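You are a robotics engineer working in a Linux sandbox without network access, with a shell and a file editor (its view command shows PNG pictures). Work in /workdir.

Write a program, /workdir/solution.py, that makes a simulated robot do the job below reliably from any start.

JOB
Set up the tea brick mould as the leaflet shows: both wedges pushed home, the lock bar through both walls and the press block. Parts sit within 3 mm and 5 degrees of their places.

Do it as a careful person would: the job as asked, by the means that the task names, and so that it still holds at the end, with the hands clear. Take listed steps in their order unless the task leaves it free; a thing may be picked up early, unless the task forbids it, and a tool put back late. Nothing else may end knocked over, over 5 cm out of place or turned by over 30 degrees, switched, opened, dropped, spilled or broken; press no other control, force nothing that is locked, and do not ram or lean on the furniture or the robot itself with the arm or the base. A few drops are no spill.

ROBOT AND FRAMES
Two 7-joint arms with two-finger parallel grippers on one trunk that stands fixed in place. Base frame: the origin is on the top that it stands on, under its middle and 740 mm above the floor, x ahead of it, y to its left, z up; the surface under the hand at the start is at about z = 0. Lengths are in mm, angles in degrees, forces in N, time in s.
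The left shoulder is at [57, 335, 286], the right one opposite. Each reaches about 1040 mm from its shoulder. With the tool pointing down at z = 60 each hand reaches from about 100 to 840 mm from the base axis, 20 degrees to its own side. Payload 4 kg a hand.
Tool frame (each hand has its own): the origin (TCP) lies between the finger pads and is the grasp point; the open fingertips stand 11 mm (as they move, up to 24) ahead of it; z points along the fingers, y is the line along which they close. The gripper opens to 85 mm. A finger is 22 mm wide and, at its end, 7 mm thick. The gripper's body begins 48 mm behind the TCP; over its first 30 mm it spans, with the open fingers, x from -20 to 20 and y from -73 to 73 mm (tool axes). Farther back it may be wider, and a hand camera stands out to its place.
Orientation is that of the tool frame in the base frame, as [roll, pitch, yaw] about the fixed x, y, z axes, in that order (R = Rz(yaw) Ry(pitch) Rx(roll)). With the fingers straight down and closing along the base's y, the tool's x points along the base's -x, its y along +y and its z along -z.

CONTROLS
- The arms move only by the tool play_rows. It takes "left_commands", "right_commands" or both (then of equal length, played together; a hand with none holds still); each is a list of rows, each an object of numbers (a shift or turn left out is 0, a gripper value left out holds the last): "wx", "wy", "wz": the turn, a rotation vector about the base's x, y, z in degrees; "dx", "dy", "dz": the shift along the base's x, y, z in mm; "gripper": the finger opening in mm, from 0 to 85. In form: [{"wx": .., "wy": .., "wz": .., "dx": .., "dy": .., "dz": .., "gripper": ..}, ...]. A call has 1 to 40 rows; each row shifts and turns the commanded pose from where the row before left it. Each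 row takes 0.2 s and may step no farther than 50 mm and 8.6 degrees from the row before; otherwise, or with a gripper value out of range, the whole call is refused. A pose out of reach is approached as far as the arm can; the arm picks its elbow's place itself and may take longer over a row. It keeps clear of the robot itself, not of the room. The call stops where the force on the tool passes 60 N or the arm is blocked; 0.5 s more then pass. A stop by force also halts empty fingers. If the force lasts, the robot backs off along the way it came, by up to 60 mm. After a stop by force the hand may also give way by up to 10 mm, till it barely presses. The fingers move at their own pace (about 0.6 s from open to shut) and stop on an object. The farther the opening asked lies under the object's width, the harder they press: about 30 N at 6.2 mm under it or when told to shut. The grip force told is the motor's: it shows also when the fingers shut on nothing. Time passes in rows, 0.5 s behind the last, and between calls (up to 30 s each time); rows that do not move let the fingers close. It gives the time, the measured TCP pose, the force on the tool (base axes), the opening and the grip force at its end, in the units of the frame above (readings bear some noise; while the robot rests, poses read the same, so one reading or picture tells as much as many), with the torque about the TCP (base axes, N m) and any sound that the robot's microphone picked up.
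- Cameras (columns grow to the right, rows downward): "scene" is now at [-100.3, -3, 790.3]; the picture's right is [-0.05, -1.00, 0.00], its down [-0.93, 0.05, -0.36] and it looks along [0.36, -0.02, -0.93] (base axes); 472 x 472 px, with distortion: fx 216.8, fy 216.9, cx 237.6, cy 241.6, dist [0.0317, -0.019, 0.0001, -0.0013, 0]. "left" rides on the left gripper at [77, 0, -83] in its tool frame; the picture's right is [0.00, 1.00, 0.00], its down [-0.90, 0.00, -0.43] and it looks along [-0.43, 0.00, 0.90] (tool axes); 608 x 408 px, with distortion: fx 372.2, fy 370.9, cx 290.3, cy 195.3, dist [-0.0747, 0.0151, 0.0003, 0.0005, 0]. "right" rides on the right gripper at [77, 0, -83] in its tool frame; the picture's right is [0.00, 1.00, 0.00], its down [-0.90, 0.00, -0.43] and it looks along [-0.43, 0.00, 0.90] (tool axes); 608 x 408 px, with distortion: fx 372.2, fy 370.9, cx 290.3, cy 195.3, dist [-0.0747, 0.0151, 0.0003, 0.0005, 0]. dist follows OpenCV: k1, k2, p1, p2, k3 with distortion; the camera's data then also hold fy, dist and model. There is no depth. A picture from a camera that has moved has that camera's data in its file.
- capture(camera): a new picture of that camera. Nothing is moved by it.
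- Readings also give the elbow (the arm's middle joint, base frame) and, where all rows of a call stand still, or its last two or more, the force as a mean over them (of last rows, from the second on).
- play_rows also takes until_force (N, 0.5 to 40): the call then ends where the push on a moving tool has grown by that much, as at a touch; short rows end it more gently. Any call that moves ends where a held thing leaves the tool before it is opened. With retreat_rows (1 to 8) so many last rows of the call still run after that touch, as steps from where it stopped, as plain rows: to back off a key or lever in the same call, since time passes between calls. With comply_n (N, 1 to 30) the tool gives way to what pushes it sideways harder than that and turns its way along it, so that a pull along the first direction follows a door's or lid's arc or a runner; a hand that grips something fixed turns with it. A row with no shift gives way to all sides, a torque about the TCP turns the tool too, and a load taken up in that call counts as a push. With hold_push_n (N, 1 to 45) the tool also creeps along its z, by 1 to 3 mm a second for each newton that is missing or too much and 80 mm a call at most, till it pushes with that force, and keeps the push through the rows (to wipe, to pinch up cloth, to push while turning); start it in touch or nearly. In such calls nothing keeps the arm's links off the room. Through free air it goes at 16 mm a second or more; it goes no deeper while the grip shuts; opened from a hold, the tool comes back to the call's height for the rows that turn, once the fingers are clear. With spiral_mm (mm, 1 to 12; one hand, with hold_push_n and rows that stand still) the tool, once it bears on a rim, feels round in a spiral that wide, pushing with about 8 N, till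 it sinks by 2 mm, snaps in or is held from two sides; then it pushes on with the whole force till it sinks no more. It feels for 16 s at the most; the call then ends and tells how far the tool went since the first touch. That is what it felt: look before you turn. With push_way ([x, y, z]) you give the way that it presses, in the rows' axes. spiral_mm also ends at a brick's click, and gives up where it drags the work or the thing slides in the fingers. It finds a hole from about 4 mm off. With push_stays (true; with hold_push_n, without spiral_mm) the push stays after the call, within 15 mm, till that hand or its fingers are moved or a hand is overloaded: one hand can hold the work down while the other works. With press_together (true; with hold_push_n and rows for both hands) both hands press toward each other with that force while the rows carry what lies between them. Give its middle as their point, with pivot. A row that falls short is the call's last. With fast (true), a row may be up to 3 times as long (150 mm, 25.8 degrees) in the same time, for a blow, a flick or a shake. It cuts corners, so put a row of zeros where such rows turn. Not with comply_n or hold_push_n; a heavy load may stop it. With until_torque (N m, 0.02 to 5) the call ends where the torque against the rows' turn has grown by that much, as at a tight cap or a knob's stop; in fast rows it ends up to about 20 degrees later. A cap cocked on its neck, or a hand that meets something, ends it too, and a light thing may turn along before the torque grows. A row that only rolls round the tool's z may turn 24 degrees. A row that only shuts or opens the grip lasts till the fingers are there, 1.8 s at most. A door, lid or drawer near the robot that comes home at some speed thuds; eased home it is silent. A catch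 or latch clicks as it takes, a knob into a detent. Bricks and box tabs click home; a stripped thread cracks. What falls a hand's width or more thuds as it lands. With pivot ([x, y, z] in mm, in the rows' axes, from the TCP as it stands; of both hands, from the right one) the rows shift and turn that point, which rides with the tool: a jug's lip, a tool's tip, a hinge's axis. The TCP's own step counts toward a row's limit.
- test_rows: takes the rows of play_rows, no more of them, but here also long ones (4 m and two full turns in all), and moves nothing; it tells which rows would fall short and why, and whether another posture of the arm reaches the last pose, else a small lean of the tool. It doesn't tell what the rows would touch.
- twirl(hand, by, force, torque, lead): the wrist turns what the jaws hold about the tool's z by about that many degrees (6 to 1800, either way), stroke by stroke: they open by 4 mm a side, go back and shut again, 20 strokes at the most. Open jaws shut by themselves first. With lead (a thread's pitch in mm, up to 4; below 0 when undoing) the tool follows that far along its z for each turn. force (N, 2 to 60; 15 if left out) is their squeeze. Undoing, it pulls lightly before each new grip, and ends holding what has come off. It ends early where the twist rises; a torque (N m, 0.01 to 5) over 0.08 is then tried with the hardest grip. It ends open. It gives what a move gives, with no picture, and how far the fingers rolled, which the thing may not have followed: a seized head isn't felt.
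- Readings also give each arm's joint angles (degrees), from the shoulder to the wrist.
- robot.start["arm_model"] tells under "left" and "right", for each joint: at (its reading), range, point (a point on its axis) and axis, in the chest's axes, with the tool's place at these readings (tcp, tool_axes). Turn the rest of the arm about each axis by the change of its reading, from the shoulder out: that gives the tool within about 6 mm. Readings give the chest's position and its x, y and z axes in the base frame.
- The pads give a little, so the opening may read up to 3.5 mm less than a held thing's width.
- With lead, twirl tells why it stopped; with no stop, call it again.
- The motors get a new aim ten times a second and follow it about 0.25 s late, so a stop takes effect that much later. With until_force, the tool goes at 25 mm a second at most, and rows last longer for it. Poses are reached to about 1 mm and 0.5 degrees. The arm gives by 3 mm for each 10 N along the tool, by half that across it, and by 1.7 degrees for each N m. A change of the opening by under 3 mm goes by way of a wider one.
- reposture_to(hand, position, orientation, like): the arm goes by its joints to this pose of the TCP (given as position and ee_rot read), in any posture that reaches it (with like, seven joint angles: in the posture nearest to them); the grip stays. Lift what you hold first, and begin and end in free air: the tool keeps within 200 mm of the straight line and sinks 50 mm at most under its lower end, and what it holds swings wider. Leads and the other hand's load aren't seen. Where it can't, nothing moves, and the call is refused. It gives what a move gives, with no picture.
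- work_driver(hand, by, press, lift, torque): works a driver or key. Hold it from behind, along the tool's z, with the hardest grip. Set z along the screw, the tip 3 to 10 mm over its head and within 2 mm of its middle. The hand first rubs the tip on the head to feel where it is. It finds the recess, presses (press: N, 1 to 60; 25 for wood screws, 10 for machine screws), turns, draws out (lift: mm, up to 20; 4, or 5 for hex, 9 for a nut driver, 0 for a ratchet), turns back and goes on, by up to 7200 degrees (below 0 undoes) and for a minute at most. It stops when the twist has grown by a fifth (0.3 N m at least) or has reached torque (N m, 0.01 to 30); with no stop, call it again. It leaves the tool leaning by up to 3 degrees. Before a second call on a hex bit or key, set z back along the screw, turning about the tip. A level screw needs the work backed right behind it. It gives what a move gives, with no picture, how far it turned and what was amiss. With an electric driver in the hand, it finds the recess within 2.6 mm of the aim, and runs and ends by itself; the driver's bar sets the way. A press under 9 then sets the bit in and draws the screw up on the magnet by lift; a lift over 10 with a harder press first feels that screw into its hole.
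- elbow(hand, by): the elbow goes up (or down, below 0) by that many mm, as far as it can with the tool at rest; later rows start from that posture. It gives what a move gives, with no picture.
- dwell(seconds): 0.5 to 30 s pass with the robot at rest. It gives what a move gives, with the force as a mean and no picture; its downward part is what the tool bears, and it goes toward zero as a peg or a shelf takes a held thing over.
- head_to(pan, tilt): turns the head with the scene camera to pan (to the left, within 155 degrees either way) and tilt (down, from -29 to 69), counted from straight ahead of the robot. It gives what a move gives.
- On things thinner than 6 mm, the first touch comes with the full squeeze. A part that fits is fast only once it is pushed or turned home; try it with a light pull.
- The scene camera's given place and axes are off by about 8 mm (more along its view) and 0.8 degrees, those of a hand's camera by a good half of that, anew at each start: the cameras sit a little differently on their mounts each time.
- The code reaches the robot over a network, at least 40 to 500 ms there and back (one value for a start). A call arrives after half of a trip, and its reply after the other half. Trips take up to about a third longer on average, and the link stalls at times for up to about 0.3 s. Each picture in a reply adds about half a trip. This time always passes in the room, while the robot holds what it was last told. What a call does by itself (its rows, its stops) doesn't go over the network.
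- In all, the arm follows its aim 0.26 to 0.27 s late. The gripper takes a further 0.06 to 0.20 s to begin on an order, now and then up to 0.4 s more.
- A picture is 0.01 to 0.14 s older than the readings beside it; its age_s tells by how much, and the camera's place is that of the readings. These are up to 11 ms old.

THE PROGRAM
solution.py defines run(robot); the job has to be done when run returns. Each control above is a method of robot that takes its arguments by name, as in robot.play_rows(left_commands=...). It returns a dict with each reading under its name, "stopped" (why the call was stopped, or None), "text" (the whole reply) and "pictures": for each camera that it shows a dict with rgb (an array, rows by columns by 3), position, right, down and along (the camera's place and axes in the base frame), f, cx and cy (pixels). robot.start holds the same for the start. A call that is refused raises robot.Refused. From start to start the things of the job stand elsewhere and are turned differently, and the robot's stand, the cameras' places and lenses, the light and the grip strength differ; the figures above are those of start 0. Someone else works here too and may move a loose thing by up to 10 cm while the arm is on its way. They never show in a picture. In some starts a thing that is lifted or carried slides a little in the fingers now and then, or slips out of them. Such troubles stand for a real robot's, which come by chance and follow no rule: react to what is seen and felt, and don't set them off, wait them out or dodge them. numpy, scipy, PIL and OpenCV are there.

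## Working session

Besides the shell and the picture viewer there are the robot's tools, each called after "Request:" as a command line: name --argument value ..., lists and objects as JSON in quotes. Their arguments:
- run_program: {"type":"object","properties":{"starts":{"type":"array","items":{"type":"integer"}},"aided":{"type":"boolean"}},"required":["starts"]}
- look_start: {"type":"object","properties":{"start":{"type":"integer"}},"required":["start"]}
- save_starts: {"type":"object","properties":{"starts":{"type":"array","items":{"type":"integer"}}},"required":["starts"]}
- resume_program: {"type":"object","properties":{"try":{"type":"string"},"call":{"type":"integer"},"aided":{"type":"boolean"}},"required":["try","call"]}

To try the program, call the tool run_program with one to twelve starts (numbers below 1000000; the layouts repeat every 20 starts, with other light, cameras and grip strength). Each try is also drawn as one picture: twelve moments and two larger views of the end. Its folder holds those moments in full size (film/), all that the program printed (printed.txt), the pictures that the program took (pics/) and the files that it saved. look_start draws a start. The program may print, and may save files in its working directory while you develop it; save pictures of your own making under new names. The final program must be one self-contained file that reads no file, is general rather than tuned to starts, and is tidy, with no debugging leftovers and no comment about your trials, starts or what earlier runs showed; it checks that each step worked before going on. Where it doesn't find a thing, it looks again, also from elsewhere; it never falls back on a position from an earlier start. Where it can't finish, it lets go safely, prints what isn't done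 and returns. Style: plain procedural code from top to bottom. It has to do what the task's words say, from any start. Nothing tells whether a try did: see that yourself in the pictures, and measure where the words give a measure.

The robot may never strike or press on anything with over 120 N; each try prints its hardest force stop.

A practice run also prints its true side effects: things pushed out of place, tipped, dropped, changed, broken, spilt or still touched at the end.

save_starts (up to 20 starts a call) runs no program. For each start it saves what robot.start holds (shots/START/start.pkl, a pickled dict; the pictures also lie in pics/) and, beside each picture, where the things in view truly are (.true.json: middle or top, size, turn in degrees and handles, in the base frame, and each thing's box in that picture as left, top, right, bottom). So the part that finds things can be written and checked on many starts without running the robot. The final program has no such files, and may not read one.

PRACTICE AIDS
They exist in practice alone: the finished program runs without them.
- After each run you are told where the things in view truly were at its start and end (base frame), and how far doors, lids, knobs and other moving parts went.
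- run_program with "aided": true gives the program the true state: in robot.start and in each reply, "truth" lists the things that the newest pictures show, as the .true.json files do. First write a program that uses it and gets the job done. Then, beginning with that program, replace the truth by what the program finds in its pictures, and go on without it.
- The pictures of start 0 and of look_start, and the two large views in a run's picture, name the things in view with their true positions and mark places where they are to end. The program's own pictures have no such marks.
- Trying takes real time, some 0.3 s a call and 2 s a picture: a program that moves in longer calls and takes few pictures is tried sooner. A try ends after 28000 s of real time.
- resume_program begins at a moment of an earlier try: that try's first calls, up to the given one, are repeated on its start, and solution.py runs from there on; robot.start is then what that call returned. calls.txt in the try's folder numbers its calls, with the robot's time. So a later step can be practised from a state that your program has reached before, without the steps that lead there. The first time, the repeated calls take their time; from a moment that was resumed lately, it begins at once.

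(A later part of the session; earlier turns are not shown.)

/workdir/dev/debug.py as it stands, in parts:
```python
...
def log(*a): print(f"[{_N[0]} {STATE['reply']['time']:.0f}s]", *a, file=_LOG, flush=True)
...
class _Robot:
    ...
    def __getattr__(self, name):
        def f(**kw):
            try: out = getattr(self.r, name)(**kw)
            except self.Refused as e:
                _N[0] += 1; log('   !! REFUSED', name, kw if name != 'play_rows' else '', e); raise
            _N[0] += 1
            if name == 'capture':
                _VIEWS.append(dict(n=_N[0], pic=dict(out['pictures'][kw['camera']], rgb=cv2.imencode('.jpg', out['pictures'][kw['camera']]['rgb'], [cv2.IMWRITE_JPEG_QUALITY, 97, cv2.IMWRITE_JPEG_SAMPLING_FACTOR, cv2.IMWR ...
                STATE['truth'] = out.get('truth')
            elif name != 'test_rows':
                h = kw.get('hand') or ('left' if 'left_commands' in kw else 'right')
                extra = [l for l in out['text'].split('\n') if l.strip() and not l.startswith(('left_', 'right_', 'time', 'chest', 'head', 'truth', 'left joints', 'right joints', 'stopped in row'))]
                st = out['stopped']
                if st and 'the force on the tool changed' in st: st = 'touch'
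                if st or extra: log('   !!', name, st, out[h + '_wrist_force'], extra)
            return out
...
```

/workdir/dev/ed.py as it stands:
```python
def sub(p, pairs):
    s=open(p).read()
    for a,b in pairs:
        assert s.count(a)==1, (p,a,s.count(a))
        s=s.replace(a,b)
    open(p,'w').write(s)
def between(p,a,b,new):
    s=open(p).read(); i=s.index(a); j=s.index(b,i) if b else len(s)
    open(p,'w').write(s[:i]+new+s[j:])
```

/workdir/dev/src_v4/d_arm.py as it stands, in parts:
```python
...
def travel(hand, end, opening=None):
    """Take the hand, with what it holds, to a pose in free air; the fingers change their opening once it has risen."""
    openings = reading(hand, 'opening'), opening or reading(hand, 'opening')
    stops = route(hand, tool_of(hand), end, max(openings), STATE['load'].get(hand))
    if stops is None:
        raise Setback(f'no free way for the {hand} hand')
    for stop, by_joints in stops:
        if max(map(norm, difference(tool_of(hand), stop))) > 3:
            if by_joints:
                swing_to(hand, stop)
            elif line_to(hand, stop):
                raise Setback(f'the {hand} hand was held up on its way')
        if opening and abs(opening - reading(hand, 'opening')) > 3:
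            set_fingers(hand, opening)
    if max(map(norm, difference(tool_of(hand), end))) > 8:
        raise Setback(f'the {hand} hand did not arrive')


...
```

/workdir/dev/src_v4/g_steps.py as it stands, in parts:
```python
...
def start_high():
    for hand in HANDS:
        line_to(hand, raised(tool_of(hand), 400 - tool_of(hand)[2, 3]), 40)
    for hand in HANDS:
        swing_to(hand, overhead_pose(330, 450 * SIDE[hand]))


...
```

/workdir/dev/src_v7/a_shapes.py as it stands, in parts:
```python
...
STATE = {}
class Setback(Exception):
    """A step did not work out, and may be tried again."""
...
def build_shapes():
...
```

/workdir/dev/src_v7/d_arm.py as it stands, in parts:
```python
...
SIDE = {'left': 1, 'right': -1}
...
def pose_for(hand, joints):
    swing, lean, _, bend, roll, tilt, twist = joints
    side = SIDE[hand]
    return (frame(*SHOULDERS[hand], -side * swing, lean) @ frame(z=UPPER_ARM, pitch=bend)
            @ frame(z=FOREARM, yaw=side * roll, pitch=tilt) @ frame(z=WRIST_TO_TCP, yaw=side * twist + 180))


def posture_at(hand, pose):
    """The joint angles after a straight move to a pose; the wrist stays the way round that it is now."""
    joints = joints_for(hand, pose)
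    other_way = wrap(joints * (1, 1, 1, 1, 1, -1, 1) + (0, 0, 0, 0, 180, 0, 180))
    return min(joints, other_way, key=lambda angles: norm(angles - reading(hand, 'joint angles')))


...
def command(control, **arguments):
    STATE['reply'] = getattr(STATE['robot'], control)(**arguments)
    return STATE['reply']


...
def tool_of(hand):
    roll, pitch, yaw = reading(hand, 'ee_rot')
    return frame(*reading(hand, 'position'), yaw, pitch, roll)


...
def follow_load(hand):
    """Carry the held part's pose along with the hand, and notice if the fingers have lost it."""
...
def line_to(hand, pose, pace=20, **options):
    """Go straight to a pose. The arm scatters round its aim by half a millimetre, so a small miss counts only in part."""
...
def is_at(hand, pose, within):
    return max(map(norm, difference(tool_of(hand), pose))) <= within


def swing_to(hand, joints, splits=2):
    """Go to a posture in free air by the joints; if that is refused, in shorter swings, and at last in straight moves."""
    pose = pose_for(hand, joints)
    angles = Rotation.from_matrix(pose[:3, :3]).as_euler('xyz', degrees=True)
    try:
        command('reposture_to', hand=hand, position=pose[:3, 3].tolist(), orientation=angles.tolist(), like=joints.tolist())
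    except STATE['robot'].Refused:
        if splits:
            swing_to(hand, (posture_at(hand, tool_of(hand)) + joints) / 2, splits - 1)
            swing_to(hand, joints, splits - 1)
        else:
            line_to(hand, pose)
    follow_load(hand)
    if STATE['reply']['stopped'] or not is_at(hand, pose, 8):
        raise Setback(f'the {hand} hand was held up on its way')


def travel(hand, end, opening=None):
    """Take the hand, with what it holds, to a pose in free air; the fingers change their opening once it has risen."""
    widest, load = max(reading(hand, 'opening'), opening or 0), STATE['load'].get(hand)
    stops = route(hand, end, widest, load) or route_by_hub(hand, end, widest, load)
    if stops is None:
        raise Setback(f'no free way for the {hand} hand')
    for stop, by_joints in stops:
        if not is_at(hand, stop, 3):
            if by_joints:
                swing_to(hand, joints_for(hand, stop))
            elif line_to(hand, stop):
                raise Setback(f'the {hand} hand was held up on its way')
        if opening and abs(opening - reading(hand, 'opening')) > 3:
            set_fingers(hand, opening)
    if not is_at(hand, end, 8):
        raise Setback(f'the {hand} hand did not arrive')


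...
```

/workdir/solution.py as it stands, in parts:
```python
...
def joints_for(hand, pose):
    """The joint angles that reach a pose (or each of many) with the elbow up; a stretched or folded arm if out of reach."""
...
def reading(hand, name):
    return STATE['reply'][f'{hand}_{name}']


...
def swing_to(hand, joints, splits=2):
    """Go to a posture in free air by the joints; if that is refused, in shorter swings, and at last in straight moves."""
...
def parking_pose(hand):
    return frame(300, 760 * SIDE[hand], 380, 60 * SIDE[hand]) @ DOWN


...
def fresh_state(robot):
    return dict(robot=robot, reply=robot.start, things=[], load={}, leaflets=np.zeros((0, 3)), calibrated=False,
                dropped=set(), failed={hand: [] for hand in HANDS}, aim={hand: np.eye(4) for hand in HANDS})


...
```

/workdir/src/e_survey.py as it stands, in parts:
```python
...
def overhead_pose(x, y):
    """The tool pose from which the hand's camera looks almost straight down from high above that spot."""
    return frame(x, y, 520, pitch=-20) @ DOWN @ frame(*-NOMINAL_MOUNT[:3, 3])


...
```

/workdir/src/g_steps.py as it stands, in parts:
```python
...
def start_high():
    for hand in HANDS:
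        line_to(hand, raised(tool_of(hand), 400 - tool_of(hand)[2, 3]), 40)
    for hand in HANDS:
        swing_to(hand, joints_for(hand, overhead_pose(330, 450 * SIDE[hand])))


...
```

```bash
cd /workdir && cp solution.py dev/solution_v7_clean.py && cat > dev/_exp.py <<'EOF'


def run(robot):
    STATE.update(fresh_state(robot))
    print(reading('right', 'joint angles'), reading('right', 'position'), STATE['reply']['time'])
    swing_to('right', joints_for('right', parking_pose('right')))
    print(STATE['reply']['text'])
EOF
python build.py _exp && ls runs/034_start217/pics | sed -n '1,400p' | grep png | tr '\n' ' ' | cut -c1-3000; cat src/a_shapes.py | sed -n 1,235p
```

```text
1748 lines
000_left.png 000_right.png 000_scene.png 007_left.png 010_left.png 013_right.png 016_right.png 020_right.png 022_right.png 025_right.png 028_right.png 035_left.png 038_left.png 041_left.png 044_left.png 054_right.png 065_right.png 068_right.png 075_right.png 084_left.png 094_left.png 097_left.png 104_left.png 108_left.png 118_left.png 122_left.png 128_left.png 132_left.png 142_left.png 145_left.png 153_left.png 158_left.png 168_left.png 171_left.png 179_left.png 187_right.png 196_right.png 199_right.png 214_right.png 222_left.png 241_left.png 243_left.png 247_right.png 249_right.png 253_left.png 255_left.png 257_left.png 259_right.png 261_right.png 263_right.png 266_left.png 268_left.png 270_left.png 273_right.png 276_right.png 278_right.png 281_right.png 283_right.png 286_right.png 292_left.png 294_left.png 296_left.png 304_right.png 317_right.png 328_left.png 342_left.png 344_left.png 348_right.png 351_right.png 354_left.png 356_left.png 358_left.png 360_right.png 362_right.png 364_right.png 367_left.png 369_left.png 371_left.png 374_right.png 376_right.png 378_right.png 382_right.png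 384_right.png 386_right.png 393_left.png 395_left.png 398_left.png 401_left.png 410_left.png 413_left.png 428_left.png 431_left.png 439_left.png 442_left.png 447_left.png 454_left.png 460_right.png 472_left.png 475_left.png 479_right.png 481_right.png 484_left.png 486_left.png 488_left.png 490_right.png 492_right.png 494_right.png 496_left.png 499_left.png 501_left.png 504_right.png 506_right.png 508_right.png 511_right.png 513_right.png 516_right.png 521_right.png 523_right.png 525_right.png 530_left.png 532_left.png 534_left.png 540_right.png 542_right.png 544_right.png 549_right.png 551_right.png 553_right.png 562_left.png 564_left.png 566_left.png 573_right.png 575_right.png 577_right.png 581_left.png 584_left.png 587_right.png 589_right.png 592_left.png 594_left.png 596_left.png 598_right.png 600_right.png 602_right.png 604_left.png 606_left.png 608_left.png 612_right.png 614_right.png 616_right.png 619_right.png 621_right.png 623_right.png 628_left.png 630_left.png 632_left.png 639_right.png 642_right.png 644_right.png 650_left.png 653_left.png 655_left.png 658_left.png 670_left.png 672_left.png 675_right.png 677_right.png 680_left.png 682_left.png 684_left.png 686_right.png 688_right.png 690_right.png 692_left.png 694_left.png 696_left.png 700_right.png 702_right.png 704_right.png 707_right.png 709_right.png 711_right.png 716_left.png 718_left.png 720_left.png 727_right.png 737_left.png 739_left.png 743_right.png 745_right.png 748_left.png 750_left.png 752_left.png 754_right.png 756_right.png 758_right.png 760_left.png 762_left.png 764_left.png 768_right.png 
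"""Set up the tea brick mould: plate, long walls, short walls, wedges, press block, lock bar.

Poses are 4x4 matrices, lengths are in mm and angles in degrees. Each thing is a dict with its
kind and its pose; a part's own frame has x along its length and the origin under its middle.
"""
import itertools

import cv2
import numpy as np
from numpy.linalg import inv, norm
from scipy import ndimage
from scipy.spatial import ConvexHull, KDTree
from scipy.spatial.transform import Rotation

HANDS = ('left', 'right')
TABLE = -0.2
SHAPES = {}
STATE = {}


class Setback(Exception):
    """A step did not work out, and may be tried again."""


# ---------------------------------------------------------------- poses

def frame(x=0, y=0, z=0, yaw=0, pitch=0, roll=0):
    pose = np.eye(4)
    pose[:3, :3] = Rotation.from_euler('xyz', [roll, pitch, yaw], degrees=True).as_matrix()
    pose[:3, 3] = x, y, z
    return pose


def moved(pose, shift, turn=(0, 0, 0)):
    """The pose shifted, and turned about its own origin, along the base's axes."""
    out = pose.copy()
    out[:3, :3] = Rotation.from_rotvec(turn, degrees=True).as_matrix() @ pose[:3, :3]
    out[:3, 3] += shift
    return out


def raised(pose, height):
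    out = pose.copy()
    out[..., 2, 3] += height
    return out


def backed(pose, distance):
    """The tool pose drawn back along the fingers."""
    return pose @ frame(z=-distance)


def difference(start, end):
    """The shift and the turn (a rotation vector) that take one pose to another."""
    turn = Rotation.from_matrix(end[:3, :3] @ start[:3, :3].T).as_rotvec(degrees=True)
    return end[:3, 3] - start[:3, 3], turn


def apply(pose, points):
    return points @ pose[:3, :3].T + pose[:3, 3]


def unit(vectors):
    return vectors / np.maximum(norm(vectors, axis=-1, keepdims=True), 1e-9)


def wrap(angle):
    return (angle + 180) % 360 - 180


# ---------------------------------------------------------------- shapes

def box(x0, x1, y0, y1, z0, z1):
    return np.array(list(itertools.product((x0, x1), (y0, y1), (z0, z1))), float)


def mirrored(axis, solids):
    return solids + [solid * np.where(np.arange(3) == axis, -1, 1) for solid in solids]


def part_solids():
    """Each kind of part as a list of convex solids with eight corners."""
    lug = box(-20.9, 20.9, 57, 68, 17.6, 37.8)
    lug[[0, 4], 1] = 54.7
    bed_ends = mirrored(0, [box(65.8, 85.1, 26.4, 42.6, 9.5, 17.6), box(20.9, 27.3, 43.2, 68, 17.6, 37.8)])
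    bed_side = [box(-85.1, 85.1, 21, 26.4, 9.5, 17.6), box(-85.1, 85.1, 42.6, 70.1, 9.5, 17.6), lug]
    wedge = box(-19.9, 19.9, -8.05, 8.05, 0, 37.8)
    wedge[[2, 6], 1] = 3.05
    bar_tip = box(59.2, 65, -4.95, 4.95, 0, 9.9)
    bar_tip[4:] = box(65, 65, -2.85, 2.85, 2.1, 7.8)[4:]
    return {
        'bed': [box(-85.1, 85.1, -70.1, 70.1, 0, 9.5), box(-36, 36, -21, 21, 9.5, 14.6)]
        + mirrored(0, [box(36, 85.1, -21, 21, 9.5, 17.6)]) + mirrored(1, bed_side + bed_ends),
        'plate': [box(-41.3, 41.3, -26.2, 26.2, 2.6, 10.65), box(-35.3, 35.3, -20.3, 20.3, 0, 2.6)],
        'long wall': [box(-6, 6, -7.4, 7.4, 0, 51.4), box(-6, 6, -7.4, 7.4, 62.9, 71.8)] + mirrored(0, [
            box(6, 41.55, -7.4, 7.4, 0, 71.8), box(41.55, 54.85, -7.4, 7.4, 0, 8.6),
            box(41.55, 54.85, -2.5, 7.4, 8.6, 71.8), box(54.85, 64.9, -7.4, 7.4, 0, 71.8)]),
        'short wall': [box(-31.3, 31.3, -5.95, 5.95, 0, 35.8)],
        'wedge': [wedge],
        'press block': [box(-41.1, 41.1, -26.2, 26.2, 0, 13.5), box(-6, 6, -6.85, 6.85, 13.5, 21),
                        box(-6, 6, -6.85, 6.85, 33.2, 61.8)] + mirrored(0, [box(6, 53.9, -6.85, 6.85, 13.5, 61.8)]),
        'lock bar': [box(-59.2, 59.2, -4.95, 4.95, 0, 9.9)] + mirrored(0, [bar_tip])}


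def face_planes(solids):
    """Outward normal and offset of the six faces of each solid."""
    corners = np.array(solids)[:, [(0, 1, 3, 2), (4, 6, 7, 5), (0, 4, 5, 1), (2, 3, 7, 6), (0, 2, 6, 4), (1, 5, 7, 3)]]
    middles = corners.mean(2)
    normals = unit(np.cross(corners[:, :, 2] - corners[:, :, 0], corners[:, :, 3] - corners[:, :, 1]))
    normals *= np.sign((normals * (middles - middles.mean(1, keepdims=True))).sum(2))[..., None]
    return normals, (normals * middles).sum(2)


def edge_samples(solids, spacing):
    """Points along the real edges of a shape: position, direction and the way out into the air."""
    normals, offsets = face_planes(solids)
    angles = (np.arange(16) + 0.5) * np.pi / 8
    samples = {}
    for solid, a, bit in itertools.product(solids, range(8), (1, 2, 4)):
        if a & bit:
            continue
        span = solid[a | bit] - solid[a]
        way = unit(span)
        side = unit(np.cross(way, np.eye(3)[np.argmin(abs(way))]))
        ring = np.outer(np.cos(angles), side) + np.outer(np.sin(angles), np.cross(way, side))
        count = max(1, round(norm(span) / spacing))
        for point in solid[a] + np.outer((np.arange(count) + 0.5) / count, span):
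            inside = ((normals @ (point + 0.2 * ring).T) <= offsets[..., None]).all(1).any(0)
            if inside.sum() % 8:
                samples[tuple(np.round(point))] = point, way, unit(ring[~inside].sum(0))
    return np.array(list(samples.values())).transpose(1, 0, 2)


def surface_points(solids, spacing):
    points = []
    for solid in solids:
        steps = [np.linspace(0, 1, int(norm(solid[bit] - solid[0]) / spacing) + 2) for bit in (4, 2, 1)]
        grid = np.stack(np.meshgrid(*steps), -1).reshape(-1, 1, 3)
        grid = grid[((grid == 0) | (grid == 1)).any((1, 2))]
        points.append(np.where(box(0, 1, 0, 1, 0, 1), grid, 1 - grid).prod(2) @ solid)
    return np.vstack(points)


def resting_poses(corners, weight_centre):
    """The ways in which a shape can rest on the table, upright first."""
    rests = []
    for plane in sorted(ConvexHull(corners).equations, key=lambda plane: plane[2]):
        if all(plane[:3] @ rest[2, :3] > -0.99 for rest in rests):
            rest = np.eye(4)
            rest[:3, :3] = Rotation.align_vectors([[0, 0, -1]], [plane[:3]])[0].as_matrix()
            rest[:3, 3] = *-(rest[:2, :3] @ weight_centre), TABLE - plane[3]
            lying = apply(rest, corners)
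            footprint = cv2.convexHull(lying[lying[:, 2] < TABLE + 0.1, :2].astype(np.float32))
            if cv2.pointPolygonTest(footprint, (0, 0), True) > 2:
                rests.append(rest)
    return rests


def build_shapes():
    for kind, solids in part_solids().items():
        corners = np.vstack(solids)
        volumes = [np.ptp(solid, axis=0).prod() for solid in solids]
        centre = np.average([solid.mean(0) for solid in solids], axis=0, weights=volumes)
        rests = resting_poses(corners, centre)
        if kind == 'short wall':
            rests = [rest for rest in rests if rest[2, :3].sum() > 0]
        SHAPES[kind] = dict(corners=corners, centre=centre, radius=norm(corners - centre, axis=1).max(),
                            planes=face_planes(solids), surface=surface_points(solids, 6),
                            edges=edge_samples(solids, 3 if kind == 'bed' else 2),
                            rests=rests[:1] if kind in ('bed', 'lock bar') else rests)


def centre_of(thing):
    return apply(thing['pose'], SHAPES[thing['kind']]['centre'])


def surface_of(thing):
    return apply(thing['pose'], SHAPES[thing['kind']]['surface'])


def put(thing, pose):
    """Give a thing a new pose; the parts that sit in it go along."""
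    for part in thing.get('parts', ()):
        part['pose'] = pose @ inv(thing['pose']) @ part['pose']
    thing['pose'] = pose


def is_loose(thing):
    return thing['kind'] != 'bed' and 'seat' not in thing


def without(things, *some):
    return [thing for thing in things if not any(thing is other for other in some)]


def inside(kind, points, depth=0):
    """Which points, given in a part's own frame, lie at least that deep in it."""
    normals, offsets = SHAPES[kind]['planes']
    return (normals @ points.T < offsets[..., None] - depth).all(1).any(0)


def overlaps(thing, other):
    """Whether one thing reaches well into the other."""
    points = apply(inv(other['pose']) @ thing['pose'], SHAPES[thing['kind']]['surface'])
    return inside(other['kind'], points, 2).any() or norm(centre_of(thing) - centre_of(other)) < 12


def finger_reach(opening):
    """How far the fingertips stand ahead of the TCP."""
    return np.sqrt(57.15 ** 2 - (opening / 2 - 5.3) ** 2) - 32.4


def pad_points(opening):
    """A point for each square millimetre of the finger pads, midway between them, in the tool frame."""
    return np.stack(np.meshgrid(np.arange(-10.5, 11), [0], finger_reach(opening) - np.arange(0.5, 30)), -1).reshape(-1, 3)


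def hand_boxes(opening):
    """The hand as boxes in the tool frame (x, y and z ranges); each stands for itself and its mirror image in y."""
    half, tip = opening / 2, finger_reach(opening)
    knuckle = np.interp(opening, (0, 26, 85), (57, 61.5, 64.5)), np.interp(opening, (0, 85), (-62, -85))
    link = np.linspace((half + 26, tip - 49), knuckle, 4)
    return np.array([(-11, 11, half, half + 7, tip - 38, tip),
                     (-8, 8, half, half + 13.5, tip - 38, tip - 5),
                     (-14, 14, half, half + 32.5, tip - 57, tip - 38),
                     (-19.5, 19.5, min(half, 10), half + 14, -90, tip - 55),
                     *[(-14, 14, 30, y + 6.5, -95, z + 7) for y, z in link[1:]],
                     (-20, 20, 0, 42, -95, -48),
                     (-38, 38, 0, 40, -200, -93),
                     (-46, 46, 0, 46, -350, -200),
                     (-53, -30, 0, 16, -122, -80),
                     (62, 100, 0, 16, -115, -80),
                     (35, 90, 0, 50, -165, -115)])
```

Request:
resume_program --try "034_start217" --call 277

```text
start 217: the program ran to its end; ended at 824 s after 1 calls; force stops 0; side effects: flask cap was pushed out of place; flask collar was pushed out of place; flask leaflet was pushed out of place; picture: runs/037_start217/film.png
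truly, at the start (base frame, mm): iron mould bed middle [184.0, 8.0, 19.0], turned -168.0 degrees; brass pattern plate middle [310.0, 160.0, 6.0], turned 78.0 degrees; long mould wall middle [422.0, 224.0, 36.0], turned -90.0 degrees; short mould wall middle [442.0, 334.0, 18.0], turned 113.0 degrees; dark wedge middle [182.0, 197.0, 19.0], turned -54.0 degrees; long mould wall middle [384.0, -180.0, 36.0], turned -84.0 degrees; short mould wall middle [111.0, -209.0, 18.0], turned -162.0 degrees; dark wedge middle [156.0, -315.0, 19.0], turned 106.0 degrees; press block middle [248.0, -182.0, 31.0], turned 9.0 degrees; steel lock bar middle [374.0, -55.0, 5.0], turned 113.0 degrees; brick mould leaflet middle [561.0, -72.0, 133.0], turned -87.0 degrees; flask collar middle [350.0, -485.0, 15.0], turned -90.0 degrees
truly, at the end (base frame, mm): iron mould bed middle [184.0, 8.0, 19.0], turned -168.0 degrees; brass pattern plate middle [184.0, 7.0, 21.0], turned 12.0 degrees; long mould wall middle [177.0, 41.0, 46.0], turned 12.0 degrees; short mould wall middle [231.0, 16.0, 36.0], turned 11.0 degrees; dark wedge middle [173.0, 56.0, 37.0], turned 12.0 degrees; long mould wall middle [191.0, -27.0, 46.0], turned -168.0 degrees; short mould wall middle [137.0, -3.0, 36.0], turned 12.0 degrees; dark wedge middle [395.0, 307.0, 19.0], turned 0.0 degrees; press block middle [248.0, -182.0, 31.0], turned 9.0 degrees; steel lock bar middle [315.0, -68.0, 5.0], turned 130.0 degrees; tea tin lid middle [290.0, 790.0, 81.0], turned 90.0 degrees; glass flask middle [294.0, -701.0, 60.0], turned -89.0 degrees; tea tin middle [290.0, 790.0, 34.0], turned 90.0 degrees; leaf basket middle [360.0, -830.0, 27.0], turned -90.0 degrees; bamboo flask cap middle [313.0, -647.0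, 17.0], turned -133.0 degrees; brick mould leaflet middle [416.0, -541.0, 133.0], turned -77.0 degrees
[54.6, 42.8, 3.2, 79.3, 107.3, -32.2, -87.1] [395.0, 357.2, 240.7] 814.8
time: 824.2
left_position: [300.3, 760.2, 379.8]
left_ee_rot: [179.7, 0.1, 59.7]
left_wrist_force: [0.6, -0.2, 0.0]
left_moment: [0.02, 0.02, 0.01]
left_opening: 85.3
left_grip_force: 0.0
left_joint angles: [-60.3, 25.2, 1.6, 60.6, -0.9, 94.3, 1.9]
left_elbow: [142.7, 490.6, 667.9]
right_position: [299.9, -760.0, 379.6]
right_ee_rot: [-179.9, 0.2, -59.8]
right_wrist_force: [-0.3, 0.1, 0.0]
right_moment: [0.0, -0.03, -0.01]
right_opening: 46.8
right_grip_force: 0.1
right_joint angles: [-60.0, 25.3, 1.9, 60.6, -1.0, 94.4, 1.8]
right_elbow: [146.1, -488.3, 668.6]
chest position: [-0.1, 0.0, 285.9]
chest axes: [[1.0, 0.0, 0.0], [0.0, 1.0, 0.0], [0.0, 0.0, 1.0]]
head pan, tilt: [-0.4, 68.8]
```

View /workdir/runs/037_start217/film.png

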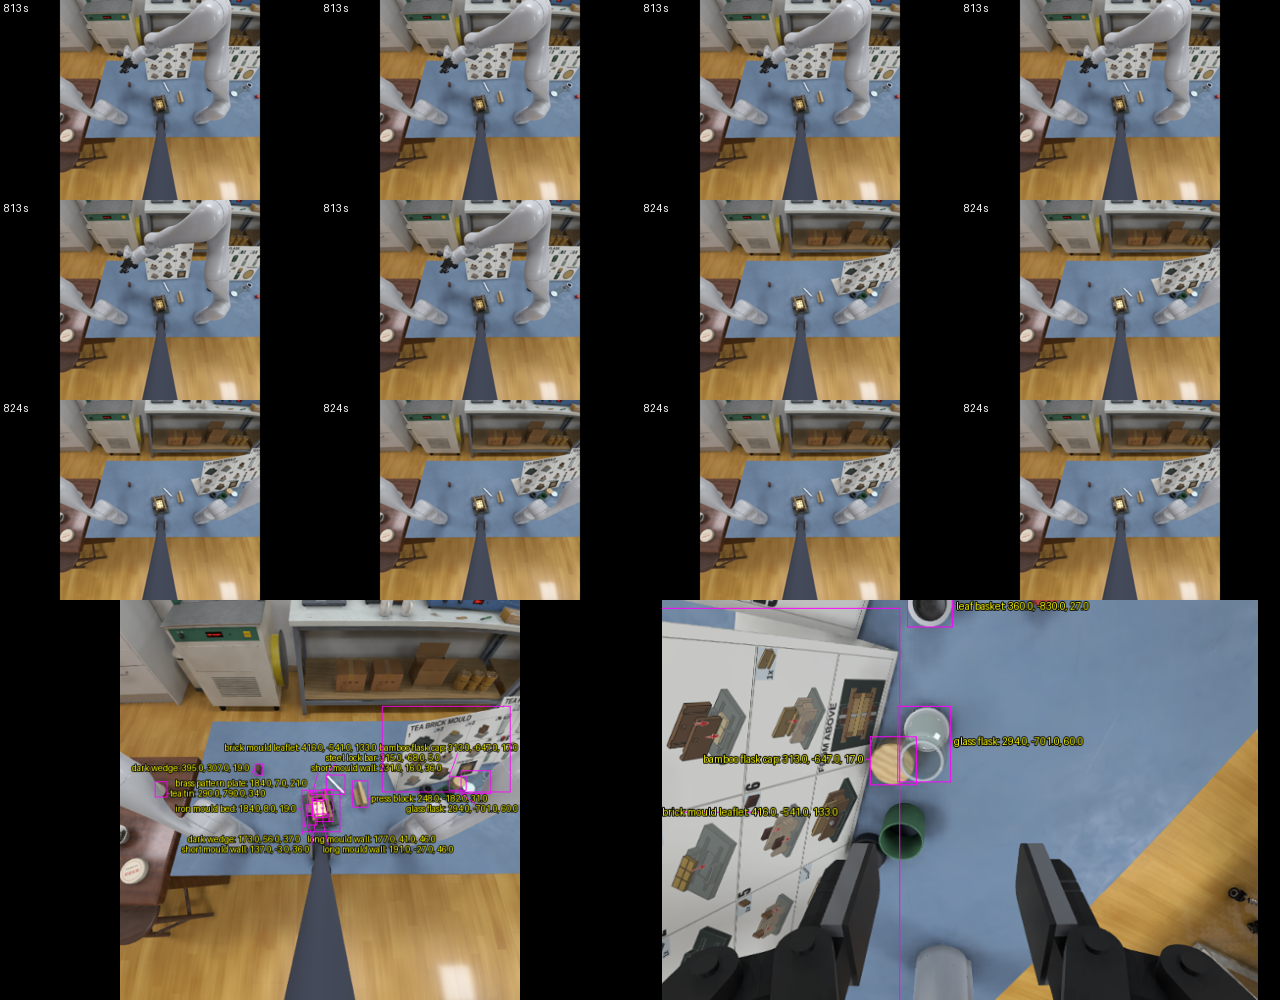

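```bash
cd /workdir && ls runs/037_start217/ runs/037_start217/film; tail -3 runs/037_start217/calls.txt; ls runs | tail -15
```

```text
runs/037_start217/:
calls.txt
film
film.png
printed.txt
solution.py

runs/037_start217/film:
00_813s.png
01_813s.png
02_813s.png
03_813s.png
04_813s.png
05_813s.png
06_824s.png
07_824s.png
08_824s.png
09_824s.png
10_824s.png
11_824s.png
276 813.2 s play_rows
277 814.8 s play_rows
278 824.2 s reposture_to
032_start129
033_start120
034_start210
034_start211
034_start212
034_start213
034_start214
034_start215
034_start216
034_start217
034_start218
034_start219
035_start217
036_start217
037_start217
```

```bash
cd /workdir && python - <<'EOF'
exec(open('dev/ed.py').read())
between('src/d_arm.py','def swing_to(','def travel(','''def arcs_wide(hand, here, there):
    """Whether an even swing of the joints takes the tool so far off the straight line that the arm would pick another way."""
    path = np.array([pose_for(hand, joints)[:3, 3] for joints in np.linspace(here, there, 9)])
    dip = path[[0, -1], 2].min() - path[:, 2].min()
    return dip > 30 or norm(path - np.linspace(path[0], path[-1], 9), axis=1).max() > 120


def repostured(hand, joints):
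    pose = pose_for(hand, joints)
    angles = Rotation.from_matrix(pose[:3, :3]).as_euler('xyz', degrees=True)
    try:
        command('reposture_to', hand=hand, position=pose[:3, 3].tolist(), orientation=angles.tolist(), like=joints.tolist())
    except STATE['robot'].Refused:
        return False
    return True


def swing(hand, here, there, retries=2):
    """Go between postures in free air by the joints: in halves if the swing is wide or refused, and at last in straight moves."""
    halfway, wide = (here + there) / 2, arcs_wide(hand, here, there)
    if wide or not repostured(hand, there):
        if wide or retries:
            swing(hand, here, halfway, retries - (not wide))
            swing(hand, halfway, there, retries - (not wide))
        else:
            line_to(hand, pose_for(hand, there))
    follow_load(hand)
    if STATE['reply']['stopped'] or not is_at(hand, pose_for(hand, there), 8):
        raise Setback(f'the {hand} hand was held up on its way')


def swing_to(hand, pose):
    swing(hand, posture_at(hand, tool_of(hand)), joints_for(hand, pose))


''')
sub('src/d_arm.py',[("swing_to(hand, joints_for(hand, stop))","swing_to(hand, stop)")])
sub('src/g_steps.py',[("swing_to(hand, joints_for(hand, overhead_pose(330, 450 * SIDE[hand])))","swing_to(hand, overhead_pose(330, 450 * SIDE[hand]))")])
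EOF
grep -n "swing" src/*.py | head -40
cat >> dev/debug.py <<'EOF'
_rep = repostured
def repostured(hand, joints):
    q0, t0 = np.array(reading(hand, 'joint angles')), STATE['reply']['time']
    here = posture_at(hand, tool_of(hand))
    path = np.array([pose_for(hand, j)[:3, 3] for j in np.linspace(here, joints, 9)])
    r = _rep(hand, joints)
    q1 = np.array(reading(hand, 'joint angles'))
    log('swing', hand, r, f"dt {STATE['reply']['time'] - t0:.1f} dq {abs(q1 - q0).max():.0f} len {norm(np.diff(path, axis=0), axis=1).sum():.0f} bulge {norm(path - np.linspace(path[0], path[-1], 9), axis=1).max():.0f} dip {path[[0, -1], 2].min() - path[:, 2].min():.0f} miss {abs(q1 - joints).max():.0f}", q1 - q0)
    return r
EOF
cat > dev/_exp.py <<'EOF'


def _run(robot):
    build_shapes()
    STATE.update(fresh_state(robot))
    a = posture_at('right', tool_of('right'))
    swing_to('right', parking_pose('right'))
    robot.capture(camera='scene')
    swing('right', joints_for('right', parking_pose('right')), a)
    robot.capture(camera='scene')
    swing_to('right', parking_pose('right'))
EOF
sed -i "s/if name == 'capture':/if name == 'capture' and kw['camera'] != 'scene':/; s/elif name != 'test_rows':/elif name not in ('test_rows', 'capture'):/" dev/debug.py
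python build.py debug _exp
```

```text
src/d_arm.py:16:    swing = np.arctan2(y, x)
src/d_arm.py:18:    forearm = Rotation.from_euler('yz', np.transpose([lean + bend, swing]))
src/d_arm.py:25:    return wrap(np.degrees([-side * swing, lean, 0 * lean, bend, side * roll, tilt, side * twist]))
src/d_arm.py:29:    swing, lean, _, bend, roll, tilt, twist = joints
src/d_arm.py:31:    return (frame(*SHOULDERS[hand], -side * swing, lean) @ frame(z=UPPER_ARM, pitch=bend)
src/d_arm.py:44:    swing, _, _, bend, roll, tilt, twist = joints_for(hand, pose)
src/d_arm.py:48:                   168 - abs(wrap(roll + twist)), 102 - swing, 150 + swing, to_shoulder], axis=0)
src/d_arm.py:158:    """A free way to a pose: straight moves out, swings by the joints, straight moves in. None if there is none.
src/d_arm.py:160:    It is a list of poses, each with whether the joints swing to it. It begins where the hand is, unless a start is given.
src/d_arm.py:175:    def can_swing(here, there, needed):
src/d_arm.py:180:        """Straight ways from a pose to about that height, where there is room to swing."""
src/d_arm.py:198:            swings = [*detour, back[-1]]
src/d_arm.py:199:            postures = [first_posture(hand, out[-1]), *(joints_for(hand, pose) for pose in swings)]
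src/d_arm.py:200:            if all(leeway(hand, pose) > 0 for pose in detour) and all(map(can_swing, postures, postures[1:], [needed] * 2)):
src/d_arm.py:201:                legs = (out[1:], False), (swings, True), (back[-2::-1], False)
src/d_arm.py:221:    """Whether an even swing of the joints takes the tool so far off the straight line that the arm would pick another way."""
src/d_arm.py:237:def swing(hand, here, there, retries=2):
src/d_arm.py:238:    """Go between postures in free air by the joints: in halves if the swing is wide or refused, and at last in straight moves."""
src/d_arm.py:242:            swing(hand, here, halfway, retries - (not wide))
src/d_arm.py:243:            swing(hand, halfway, there, retries - (not wide))
src/d_arm.py:251:def swing_to(hand, pose):
src/d_arm.py:252:    swing(hand, posture_at(hand, tool_of(hand)), joints_for(hand, pose))
src/d_arm.py:264:                swing_to(hand, stop)
src/g_steps.py:310:        swing_to(hand, overhead_pose(330, 450 * SIDE[hand]))
1858 lines
```

Request:
resume_program --try "034_start217" --call 277

```text
start 217: the program ran to its end; ended at 847 s after 14 calls; force stops 0; side effects: none; picture: runs/038_start217/film.png
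truly, at the start (base frame, mm): iron mould bed middle [184.0, 8.0, 19.0], turned -168.0 degrees; brass pattern plate middle [310.0, 160.0, 6.0], turned 78.0 degrees; long mould wall middle [422.0, 224.0, 36.0], turned -90.0 degrees; short mould wall middle [442.0, 334.0, 18.0], turned 113.0 degrees; dark wedge middle [182.0, 197.0, 19.0], turned -54.0 degrees; long mould wall middle [384.0, -180.0, 36.0], turned -84.0 degrees; short mould wall middle [111.0, -209.0, 18.0], turned -162.0 degrees; dark wedge middle [156.0, -315.0, 19.0], turned 106.0 degrees; press block middle [248.0, -182.0, 31.0], turned 9.0 degrees; steel lock bar middle [374.0, -55.0, 5.0], turned 113.0 degrees; brick mould leaflet middle [561.0, -72.0, 133.0], turned -87.0 degrees; flask collar middle [350.0, -485.0, 15.0], turned -90.0 degrees
truly, at the end (base frame, mm): iron mould bed middle [184.0, 8.0, 19.0], turned -168.0 degrees; brass pattern plate middle [184.0, 7.0, 21.0], turned 12.0 degrees; long mould wall middle [177.0, 41.0, 46.0], turned 12.0 degrees; short mould wall middle [231.0, 16.0, 36.0], turned 11.0 degrees; dark wedge middle [173.0, 56.0, 37.0], turned 12.0 degrees; long mould wall middle [191.0, -27.0, 46.0], turned -168.0 degrees; short mould wall middle [137.0, -3.0, 36.0], turned 12.0 degrees; dark wedge middle [395.0, 307.0, 19.0], turned 0.0 degrees; press block middle [248.0, -182.0, 31.0], turned 9.0 degrees; steel lock bar middle [374.0, -55.0, 5.0], turned 113.0 degrees; tea tin lid middle [290.0, 790.0, 81.0], turned 90.0 degrees; glass flask middle [295.0, -700.0, 60.0], turned -90.0 degrees; tea tin middle [290.0, 790.0, 34.0], turned 90.0 degrees; leaf basket middle [360.0, -830.0, 27.0], turned -90.0 degrees; tea flask leaflet middle [539.0, -700.0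, 133.0], turned -90.0 degrees; grip sleeve middle [255.0, -565.0, 28.0], turned -90.0 degrees
```

```bash
cd /workdir && cat runs/038_start217/log.txt
```

```text
[1 818s] swing right True dt 2.7 dq 33 len 585 bulge 67 dip 0 miss 0 [-30.5  -4.4  -3.5  -4.7 -25.1  32.6  21.6]
[2 820s] swing right True dt 2.6 dq 31 len 551 bulge 67 dip 0 miss 1 [-27.5  -4.4   1.5  -4.8 -28.5  31.   22.6]
[3 822s] swing right True dt 2.4 dq 31 len 404 bulge 47 dip 0 miss 1 [-28.9  -4.7  -0.5  -4.1 -26.9  30.9  22.1]
[4 825s] swing right True dt 2.4 dq 32 len 241 bulge 31 dip 7 miss 0 [-28.5  -4.1  -0.4  -5.  -26.9  31.9  21.7]
[6 828s] swing right True dt 2.6 dq 31 len 242 bulge 31 dip 7 miss 2 [ 29.    4.4   1.2   4.5  26.4 -31.4 -21.5]
[7 830s] swing right True dt 2.3 dq 31 len 405 bulge 47 dip 0 miss 2 [ 28.9   4.6   0.5   4.6  27.1 -31.5 -22.4]
[8 833s] swing right True dt 3.2 dq 29 len 548 bulge 61 dip 0 miss 6 [ 25.    4.3  -5.8   4.5  24.7 -29.1 -16.8]
[9 836s] swing right True dt 3.1 dq 34 len 598 bulge 85 dip 0 miss 2 [ 31.5   4.3   5.3   4.8  30.9 -33.7 -28.2]
[11 840s] swing right True dt 3.4 dq 33 len 585 bulge 68 dip 0 miss 2 [-30.1  -4.4  -3.1  -4.6 -26.1  32.7  22.1]
[12 842s] swing right True dt 2.5 dq 30 len 549 bulge 61 dip 0 miss 2 [-26.7  -4.4   3.2  -4.4 -29.1  29.9  22.7]
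[13 844s] swing right True dt 2.4 dq 31 len 405 bulge 47 dip 0 miss 1 [-28.9  -4.8  -0.7  -4.1 -27.   30.9  22.2]
[14 847s] swing right True dt 2.4 dq 32 len 242 bulge 31 dip 7 miss 0 [-28.8  -4.2  -0.5  -5.1 -27.1  32.   22.2]
[14 847s] real time 26.93211603164673 cpu 0.810728305 MB 88
```

View /workdir/runs/038_start217/film.png

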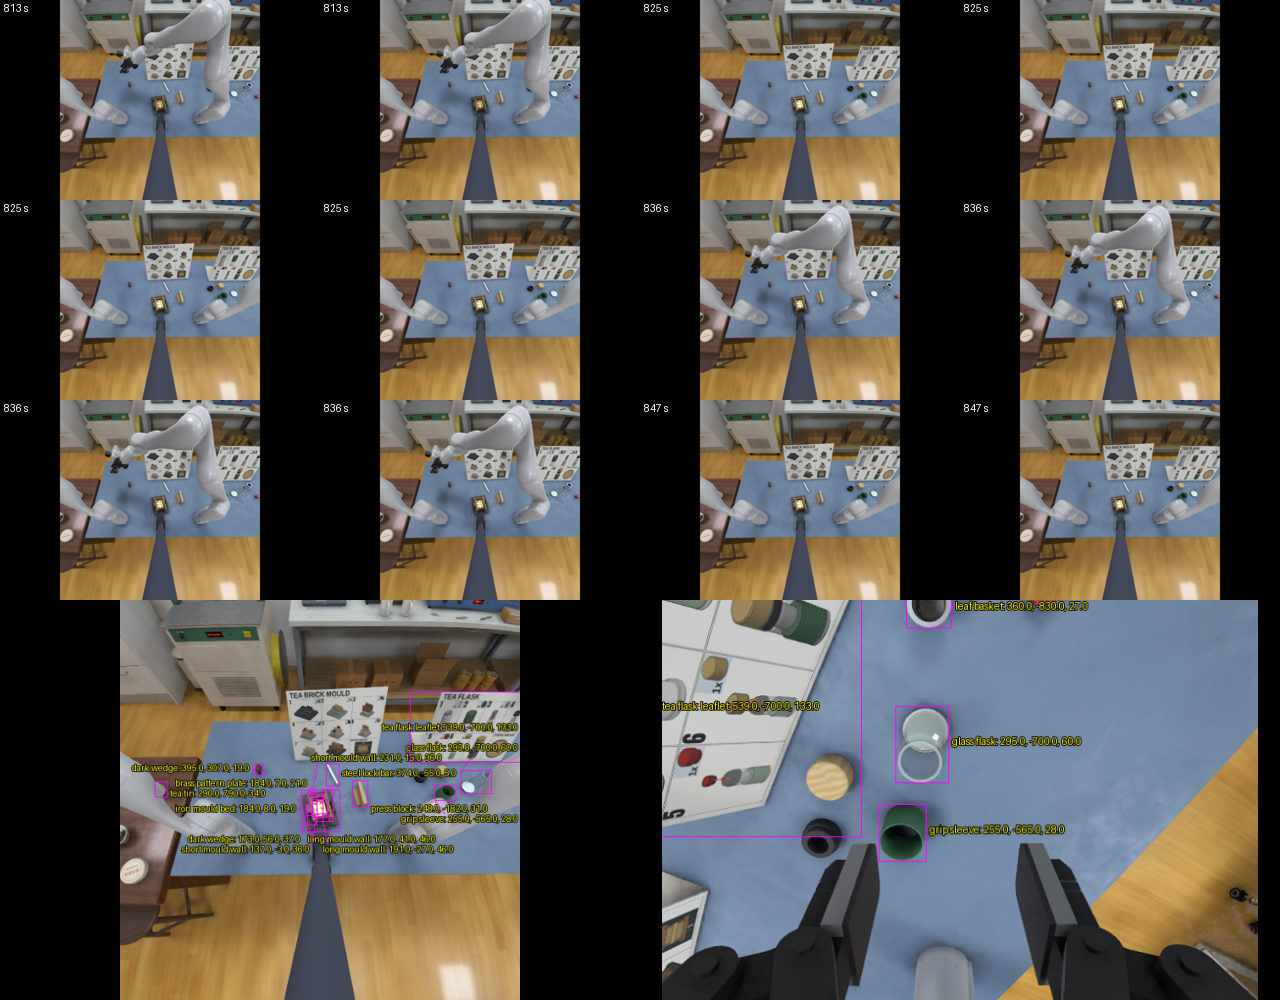

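```bash
cd /workdir && ls runs/034_start217/pics | grep png | tail -70 | tr '\n' ' '; cat src/b_fit.py
```

```text
716_left.png 718_left.png 720_left.png 727_right.png 737_left.png 739_left.png 743_right.png 745_right.png 748_left.png 750_left.png 752_left.png 754_right.png 756_right.png 758_right.png 760_left.png 762_left.png 764_left.png 768_right.png 770_right.png 772_right.png 775_right.png 777_right.png 779_right.png 785_left.png 787_left.png 789_left.png 806_left.png 808_left.png 811_right.png 813_right.png 816_left.png 818_left.png 820_left.png 822_right.png 824_right.png 826_right.png 828_left.png 830_left.png 833_left.png 836_right.png 838_right.png 840_right.png 843_right.png 845_right.png 847_right.png 853_left.png 855_left.png 857_left.png 878_left.png 880_left.png 884_right.png 886_right.png 889_left.png 891_left.png 893_left.png 895_right.png 897_right.png 899_right.png 901_left.png 903_left.png 906_left.png 909_right.png 911_right.png 913_right.png 916_right.png 918_right.png 920_right.png 926_left.png 928_left.png 930_left.png # ---------------------------------------------------------------- measuring by edges

NOMINAL_MOUNT = frame(76.9, 0, -83, pitch=-25.5) @ frame(yaw=90)
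ON_TABLE = (20, 20, 0.02, 0.01, 0.01, 20)
ADRIFT = (10, 10, 10, 15, 15, 15)


def make_view(picture, hand, tool, opening):
    rgb = np.asarray(picture['rgb'], np.float32)
    smooth = cv2.GaussianBlur(rgb, (0, 0), 0.7)
    grain = np.median(norm(smooth[:, 1:] - smooth[:, :-1], axis=2))
    return dict(hand=hand, tool=tool, opening=opening, image=smooth, faint=max(2.0, 1.6 * grain),
                focal=np.array([picture['f'], picture['fy']]), middle=np.array([picture['cx'], picture['cy']]),
                distortion=np.array(picture['dist'], float))


def camera_of(view):
    return view['tool'] @ STATE['mount'][view['hand']]


def project(view, points):
    """Pixel positions of points of the base frame; far outside the picture for those behind the camera."""
    local = apply(inv(camera_of(view)), points)
    x, y = np.clip(local[:, :2] / np.maximum(local[:, 2:], 1), -1.5, 1.5).T
    k1, k2, p1, p2, k3 = view['distortion']
    r = x * x + y * y
    radial = 1 + r * (k1 + r * (k2 + r * k3))
    bent = np.stack([x * radial + 2 * p1 * x * y + p2 * (r + 2 * x * x),
                     y * radial + 2 * p2 * x * y + p1 * (r + 2 * y * y)], 1)
    return bent * view['focal'] + view['middle']


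def in_picture(view, pixels, border=5):
    return ((pixels > border) & (pixels < np.array(view['image'].shape[1::-1]) - 1 - border)).all(1)


def sample(image, pixels):
    pixels = pixels.astype(np.float32)
    return cv2.remap(image, pixels[..., 0], pixels[..., 1], cv2.INTER_CUBIC, borderMode=cv2.BORDER_REPLICATE)


def hidden(planes, pose, eye, points):
    """Which points lie behind a shape, seen from the eye."""
    normals, offsets = planes
    eye, points = apply(inv(pose), eye), apply(inv(pose), points)
    rates = normals @ (points - eye).T
    crossings = (offsets - normals @ eye)[..., None] / np.where(abs(rates) < 1e-9, 1e-9, rates)
    enter = np.where(rates < 0, crossings, 0).max(1, initial=0)
    leave = np.where(rates < 0, 1, crossings).min(1, initial=1)
    return (enter < leave).any(0)


def behind_fingers(view, points):
    grown = hand_boxes(view['opening'])[:7] + [-1.5, 1.5, -1, 2, -1, 1.5]
    planes = face_planes(mirrored(1, [box(*limits) for limits in grown]))
    return hidden(planes, view['tool'], camera_of(view)[:3, 3], points)


def in_sight(view, things, points):
    """The indices of those points that neither the fingers nor the things hide from the camera."""
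    eye = camera_of(view)[:3, 3]
    sights = unit(points - eye)
    seen = in_picture(view, project(view, points))
    seen[seen] = ~behind_fingers(view, points[seen])
    for thing in things:
        shape, way = SHAPES[thing['kind']], centre_of(thing) - eye
        near = seen & (way @ way - (sights @ way) ** 2 < shape['radius'] ** 2)
        if near.any():
            seen[near] = ~hidden(shape['planes'], thing['pose'], eye, points[near])
    return np.flatnonzero(seen)


def visible_edges(view, thing, others):
    """The thing's edge points that the camera can see: base position, pixel, and the pixel direction across."""
    points, ways, outs = SHAPES[thing['kind']]['edges']
    keep = in_sight(view, [thing, *without(others, thing)], apply(thing['pose'], points + 0.1 * outs))
    world = apply(thing['pose'], points[keep])
    pixels = project(view, world)
    along = unit(project(view, apply(thing['pose'], points[keep] + ways[keep])) - pixels)
    return world, pixels, along[:, ::-1] * [1, -1]


def nearest_edges(view, pixels, across, width):
    """Look across each expected edge for a real one: its offset in pixels, and how clear it is (0 to 1)."""
    steps = np.arange(-width - 1.5, width + 1.51, 0.5)
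    lines = pixels[:, None] + steps[:, None] * across[:, None]
    along = (across[:, ::-1] * [1, -1])[:, None]
    profile = np.mean([sample(view['image'], lines + shift * along) for shift in (-1.5, 0, 1.5)], axis=0)
    slope = norm(profile[:, 2:] - profile[:, :-2], axis=2)
    before, here, after = slope[:, :-2], slope[:, 1:-1], slope[:, 2:]
    steps = steps[2:-2]
    merit = np.where((here >= before) & (here > after), np.sqrt(here) * np.exp(-0.5 * (steps / width) ** 2), 0)
    best = np.arange(len(merit)), merit.argmax(1)
    bend = np.minimum(before[best] - 2 * here[best] + after[best], -1e-6)
    offsets = steps[best[1]] + np.clip(0.25 * (before[best] - after[best]) / bend, -0.5, 0.5)
    return offsets, np.clip((here[best] / view['faint'] - 1) / 2, 0, 1) * (merit[best] > 0)


def best_shift(view, pixels, across, reach):
    """The shift of up to `reach` pixels that lays most of the expected edges on real ones."""
    down, right = np.gradient(cv2.GaussianBlur(view['image'], (0, 0), 1) / view['faint'], axis=(0, 1))
    steps = np.arange(-reach, reach + 1, 2)
    shifts = np.stack(np.meshgrid(steps, steps), -1).reshape(-1, 2)
    some = slice(None, None, len(pixels) // 200 + 1)
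    u, v = np.clip(pixels[some] + shifts[:, None] + 0.5, 0, np.array(view['image'].shape[1::-1]) - 1).astype(int).T
    slope = norm(right[v, u] * across[some, None, :1] + down[v, u] * across[some, None, 1:], axis=2)
    return shifts[np.argmax(np.tanh(slope / 3).mean(0) * (1 - 0.15 * norm(shifts, axis=1) / reach))]


def motion_rates(gradients, points, about):
    """How pixel offsets change with a small shift (mm) and turn (degrees) in the frame `about`."""
    turning = np.radians(np.cross(points - about[:3, 3], gradients))
    return np.hstack([gradients @ about[:3, :3], turning @ about[:3, :3]])


def small_motion(step):
    return moved(np.eye(4), step[:3], step[3:])


def fit(views, things, spread, others=(), axes=np.eye(4), widths=(5, 3, 2, 1.5), reach=0, calibrate=False):
    """Move the things till their edges lie on those in the pictures.

    `spread` tells how far off each may be: three shifts and three turns along `axes`.
    `reach` is how many pixels away they are first sought. With `calibrate`, the mounts of the hand cameras are fitted too.
    """
    spreads = np.concatenate([spread] * len(things) + [(6, 6, 6, 1, 1, 1)] * len(HANDS))
    total = np.zeros(len(spreads))
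    for width in widths:
        pivots = [moved(axes, centre_of(thing) - axes[:3, 3]) for thing in things]
        rates, offsets, weights = [np.zeros((0, len(total)))], [[]], [[]]
        for view, (index, thing) in itertools.product(views, enumerate(things)):
            world, pixels, across = visible_edges(view, thing, [*things, *without(others, *things)])
            if len(world) < 5:
                continue
            shift = best_shift(view, pixels, across, reach) if reach else np.zeros(2)
            offset, clear = nearest_edges(view, pixels + shift, across, width)
            gradients = np.stack([((project(view, world + way) - pixels) * across).sum(1) for way in np.eye(3)], 1)
            rate = np.zeros((len(world), len(total) // 6, 6))
            rate[:, index] = motion_rates(gradients, world, pivots[index])
            if calibrate:
                rate[:, len(things) + HANDS.index(view['hand'])] = -motion_rates(gradients, world, camera_of(view))
            rates.append(rate.reshape(len(world), -1))
            offsets.append(offset + across @ shift)
            weights.append(clear)
        rates, offsets, weights = np.vstack(rates), np.concatenate(offsets), np.concatenate(weights)
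        step = np.zeros(len(total))
        for scale in np.geomspace(width + reach, max(0.4, width / 5), 6):
            trust = weights / (1 + ((offsets - rates @ step) / scale) ** 2) ** 2
            step = np.linalg.solve(rates.T * trust @ rates + np.diag(spreads ** -2.0),
                                   rates.T * trust @ offsets - total / spreads ** 2)
        total, reach = total + step, 0
        step = step.reshape(-1, 6)
        for thing, pivot, change in zip(things, pivots, step):
            put(thing, pivot @ small_motion(change) @ inv(pivot) @ thing['pose'])
        for hand, change in zip(HANDS, step[len(things):]):
            STATE['mount'][hand] = STATE['mount'][hand] @ small_motion(change)


def edges_shown(views, thing, others):
    """For each expected edge point of a thing, from 0 to 1, how well the pictures show it."""
    shown = []
    for view in views:
        world, pixels, across = visible_edges(view, thing, others)
        if len(world):
            offset, clear = nearest_edges(view, pixels, across, 1.5)
            shown.extend(np.minimum(2 * clear, 1) * np.exp(-0.5 * (offset / 0.8) ** 2))
    return np.array(shown)


def agreement(views, thing, others=()):
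    """The share of a thing's expected edges that the pictures do show."""
    shown = edges_shown(views, thing, others)
    return shown.sum() / (len(shown) + 5)


def evidence(views, thing, others):
    """Edges that are there count for a pose, and those that are missing count against it."""
    return (edges_shown(views, thing, others) - 0.4).sum()
```

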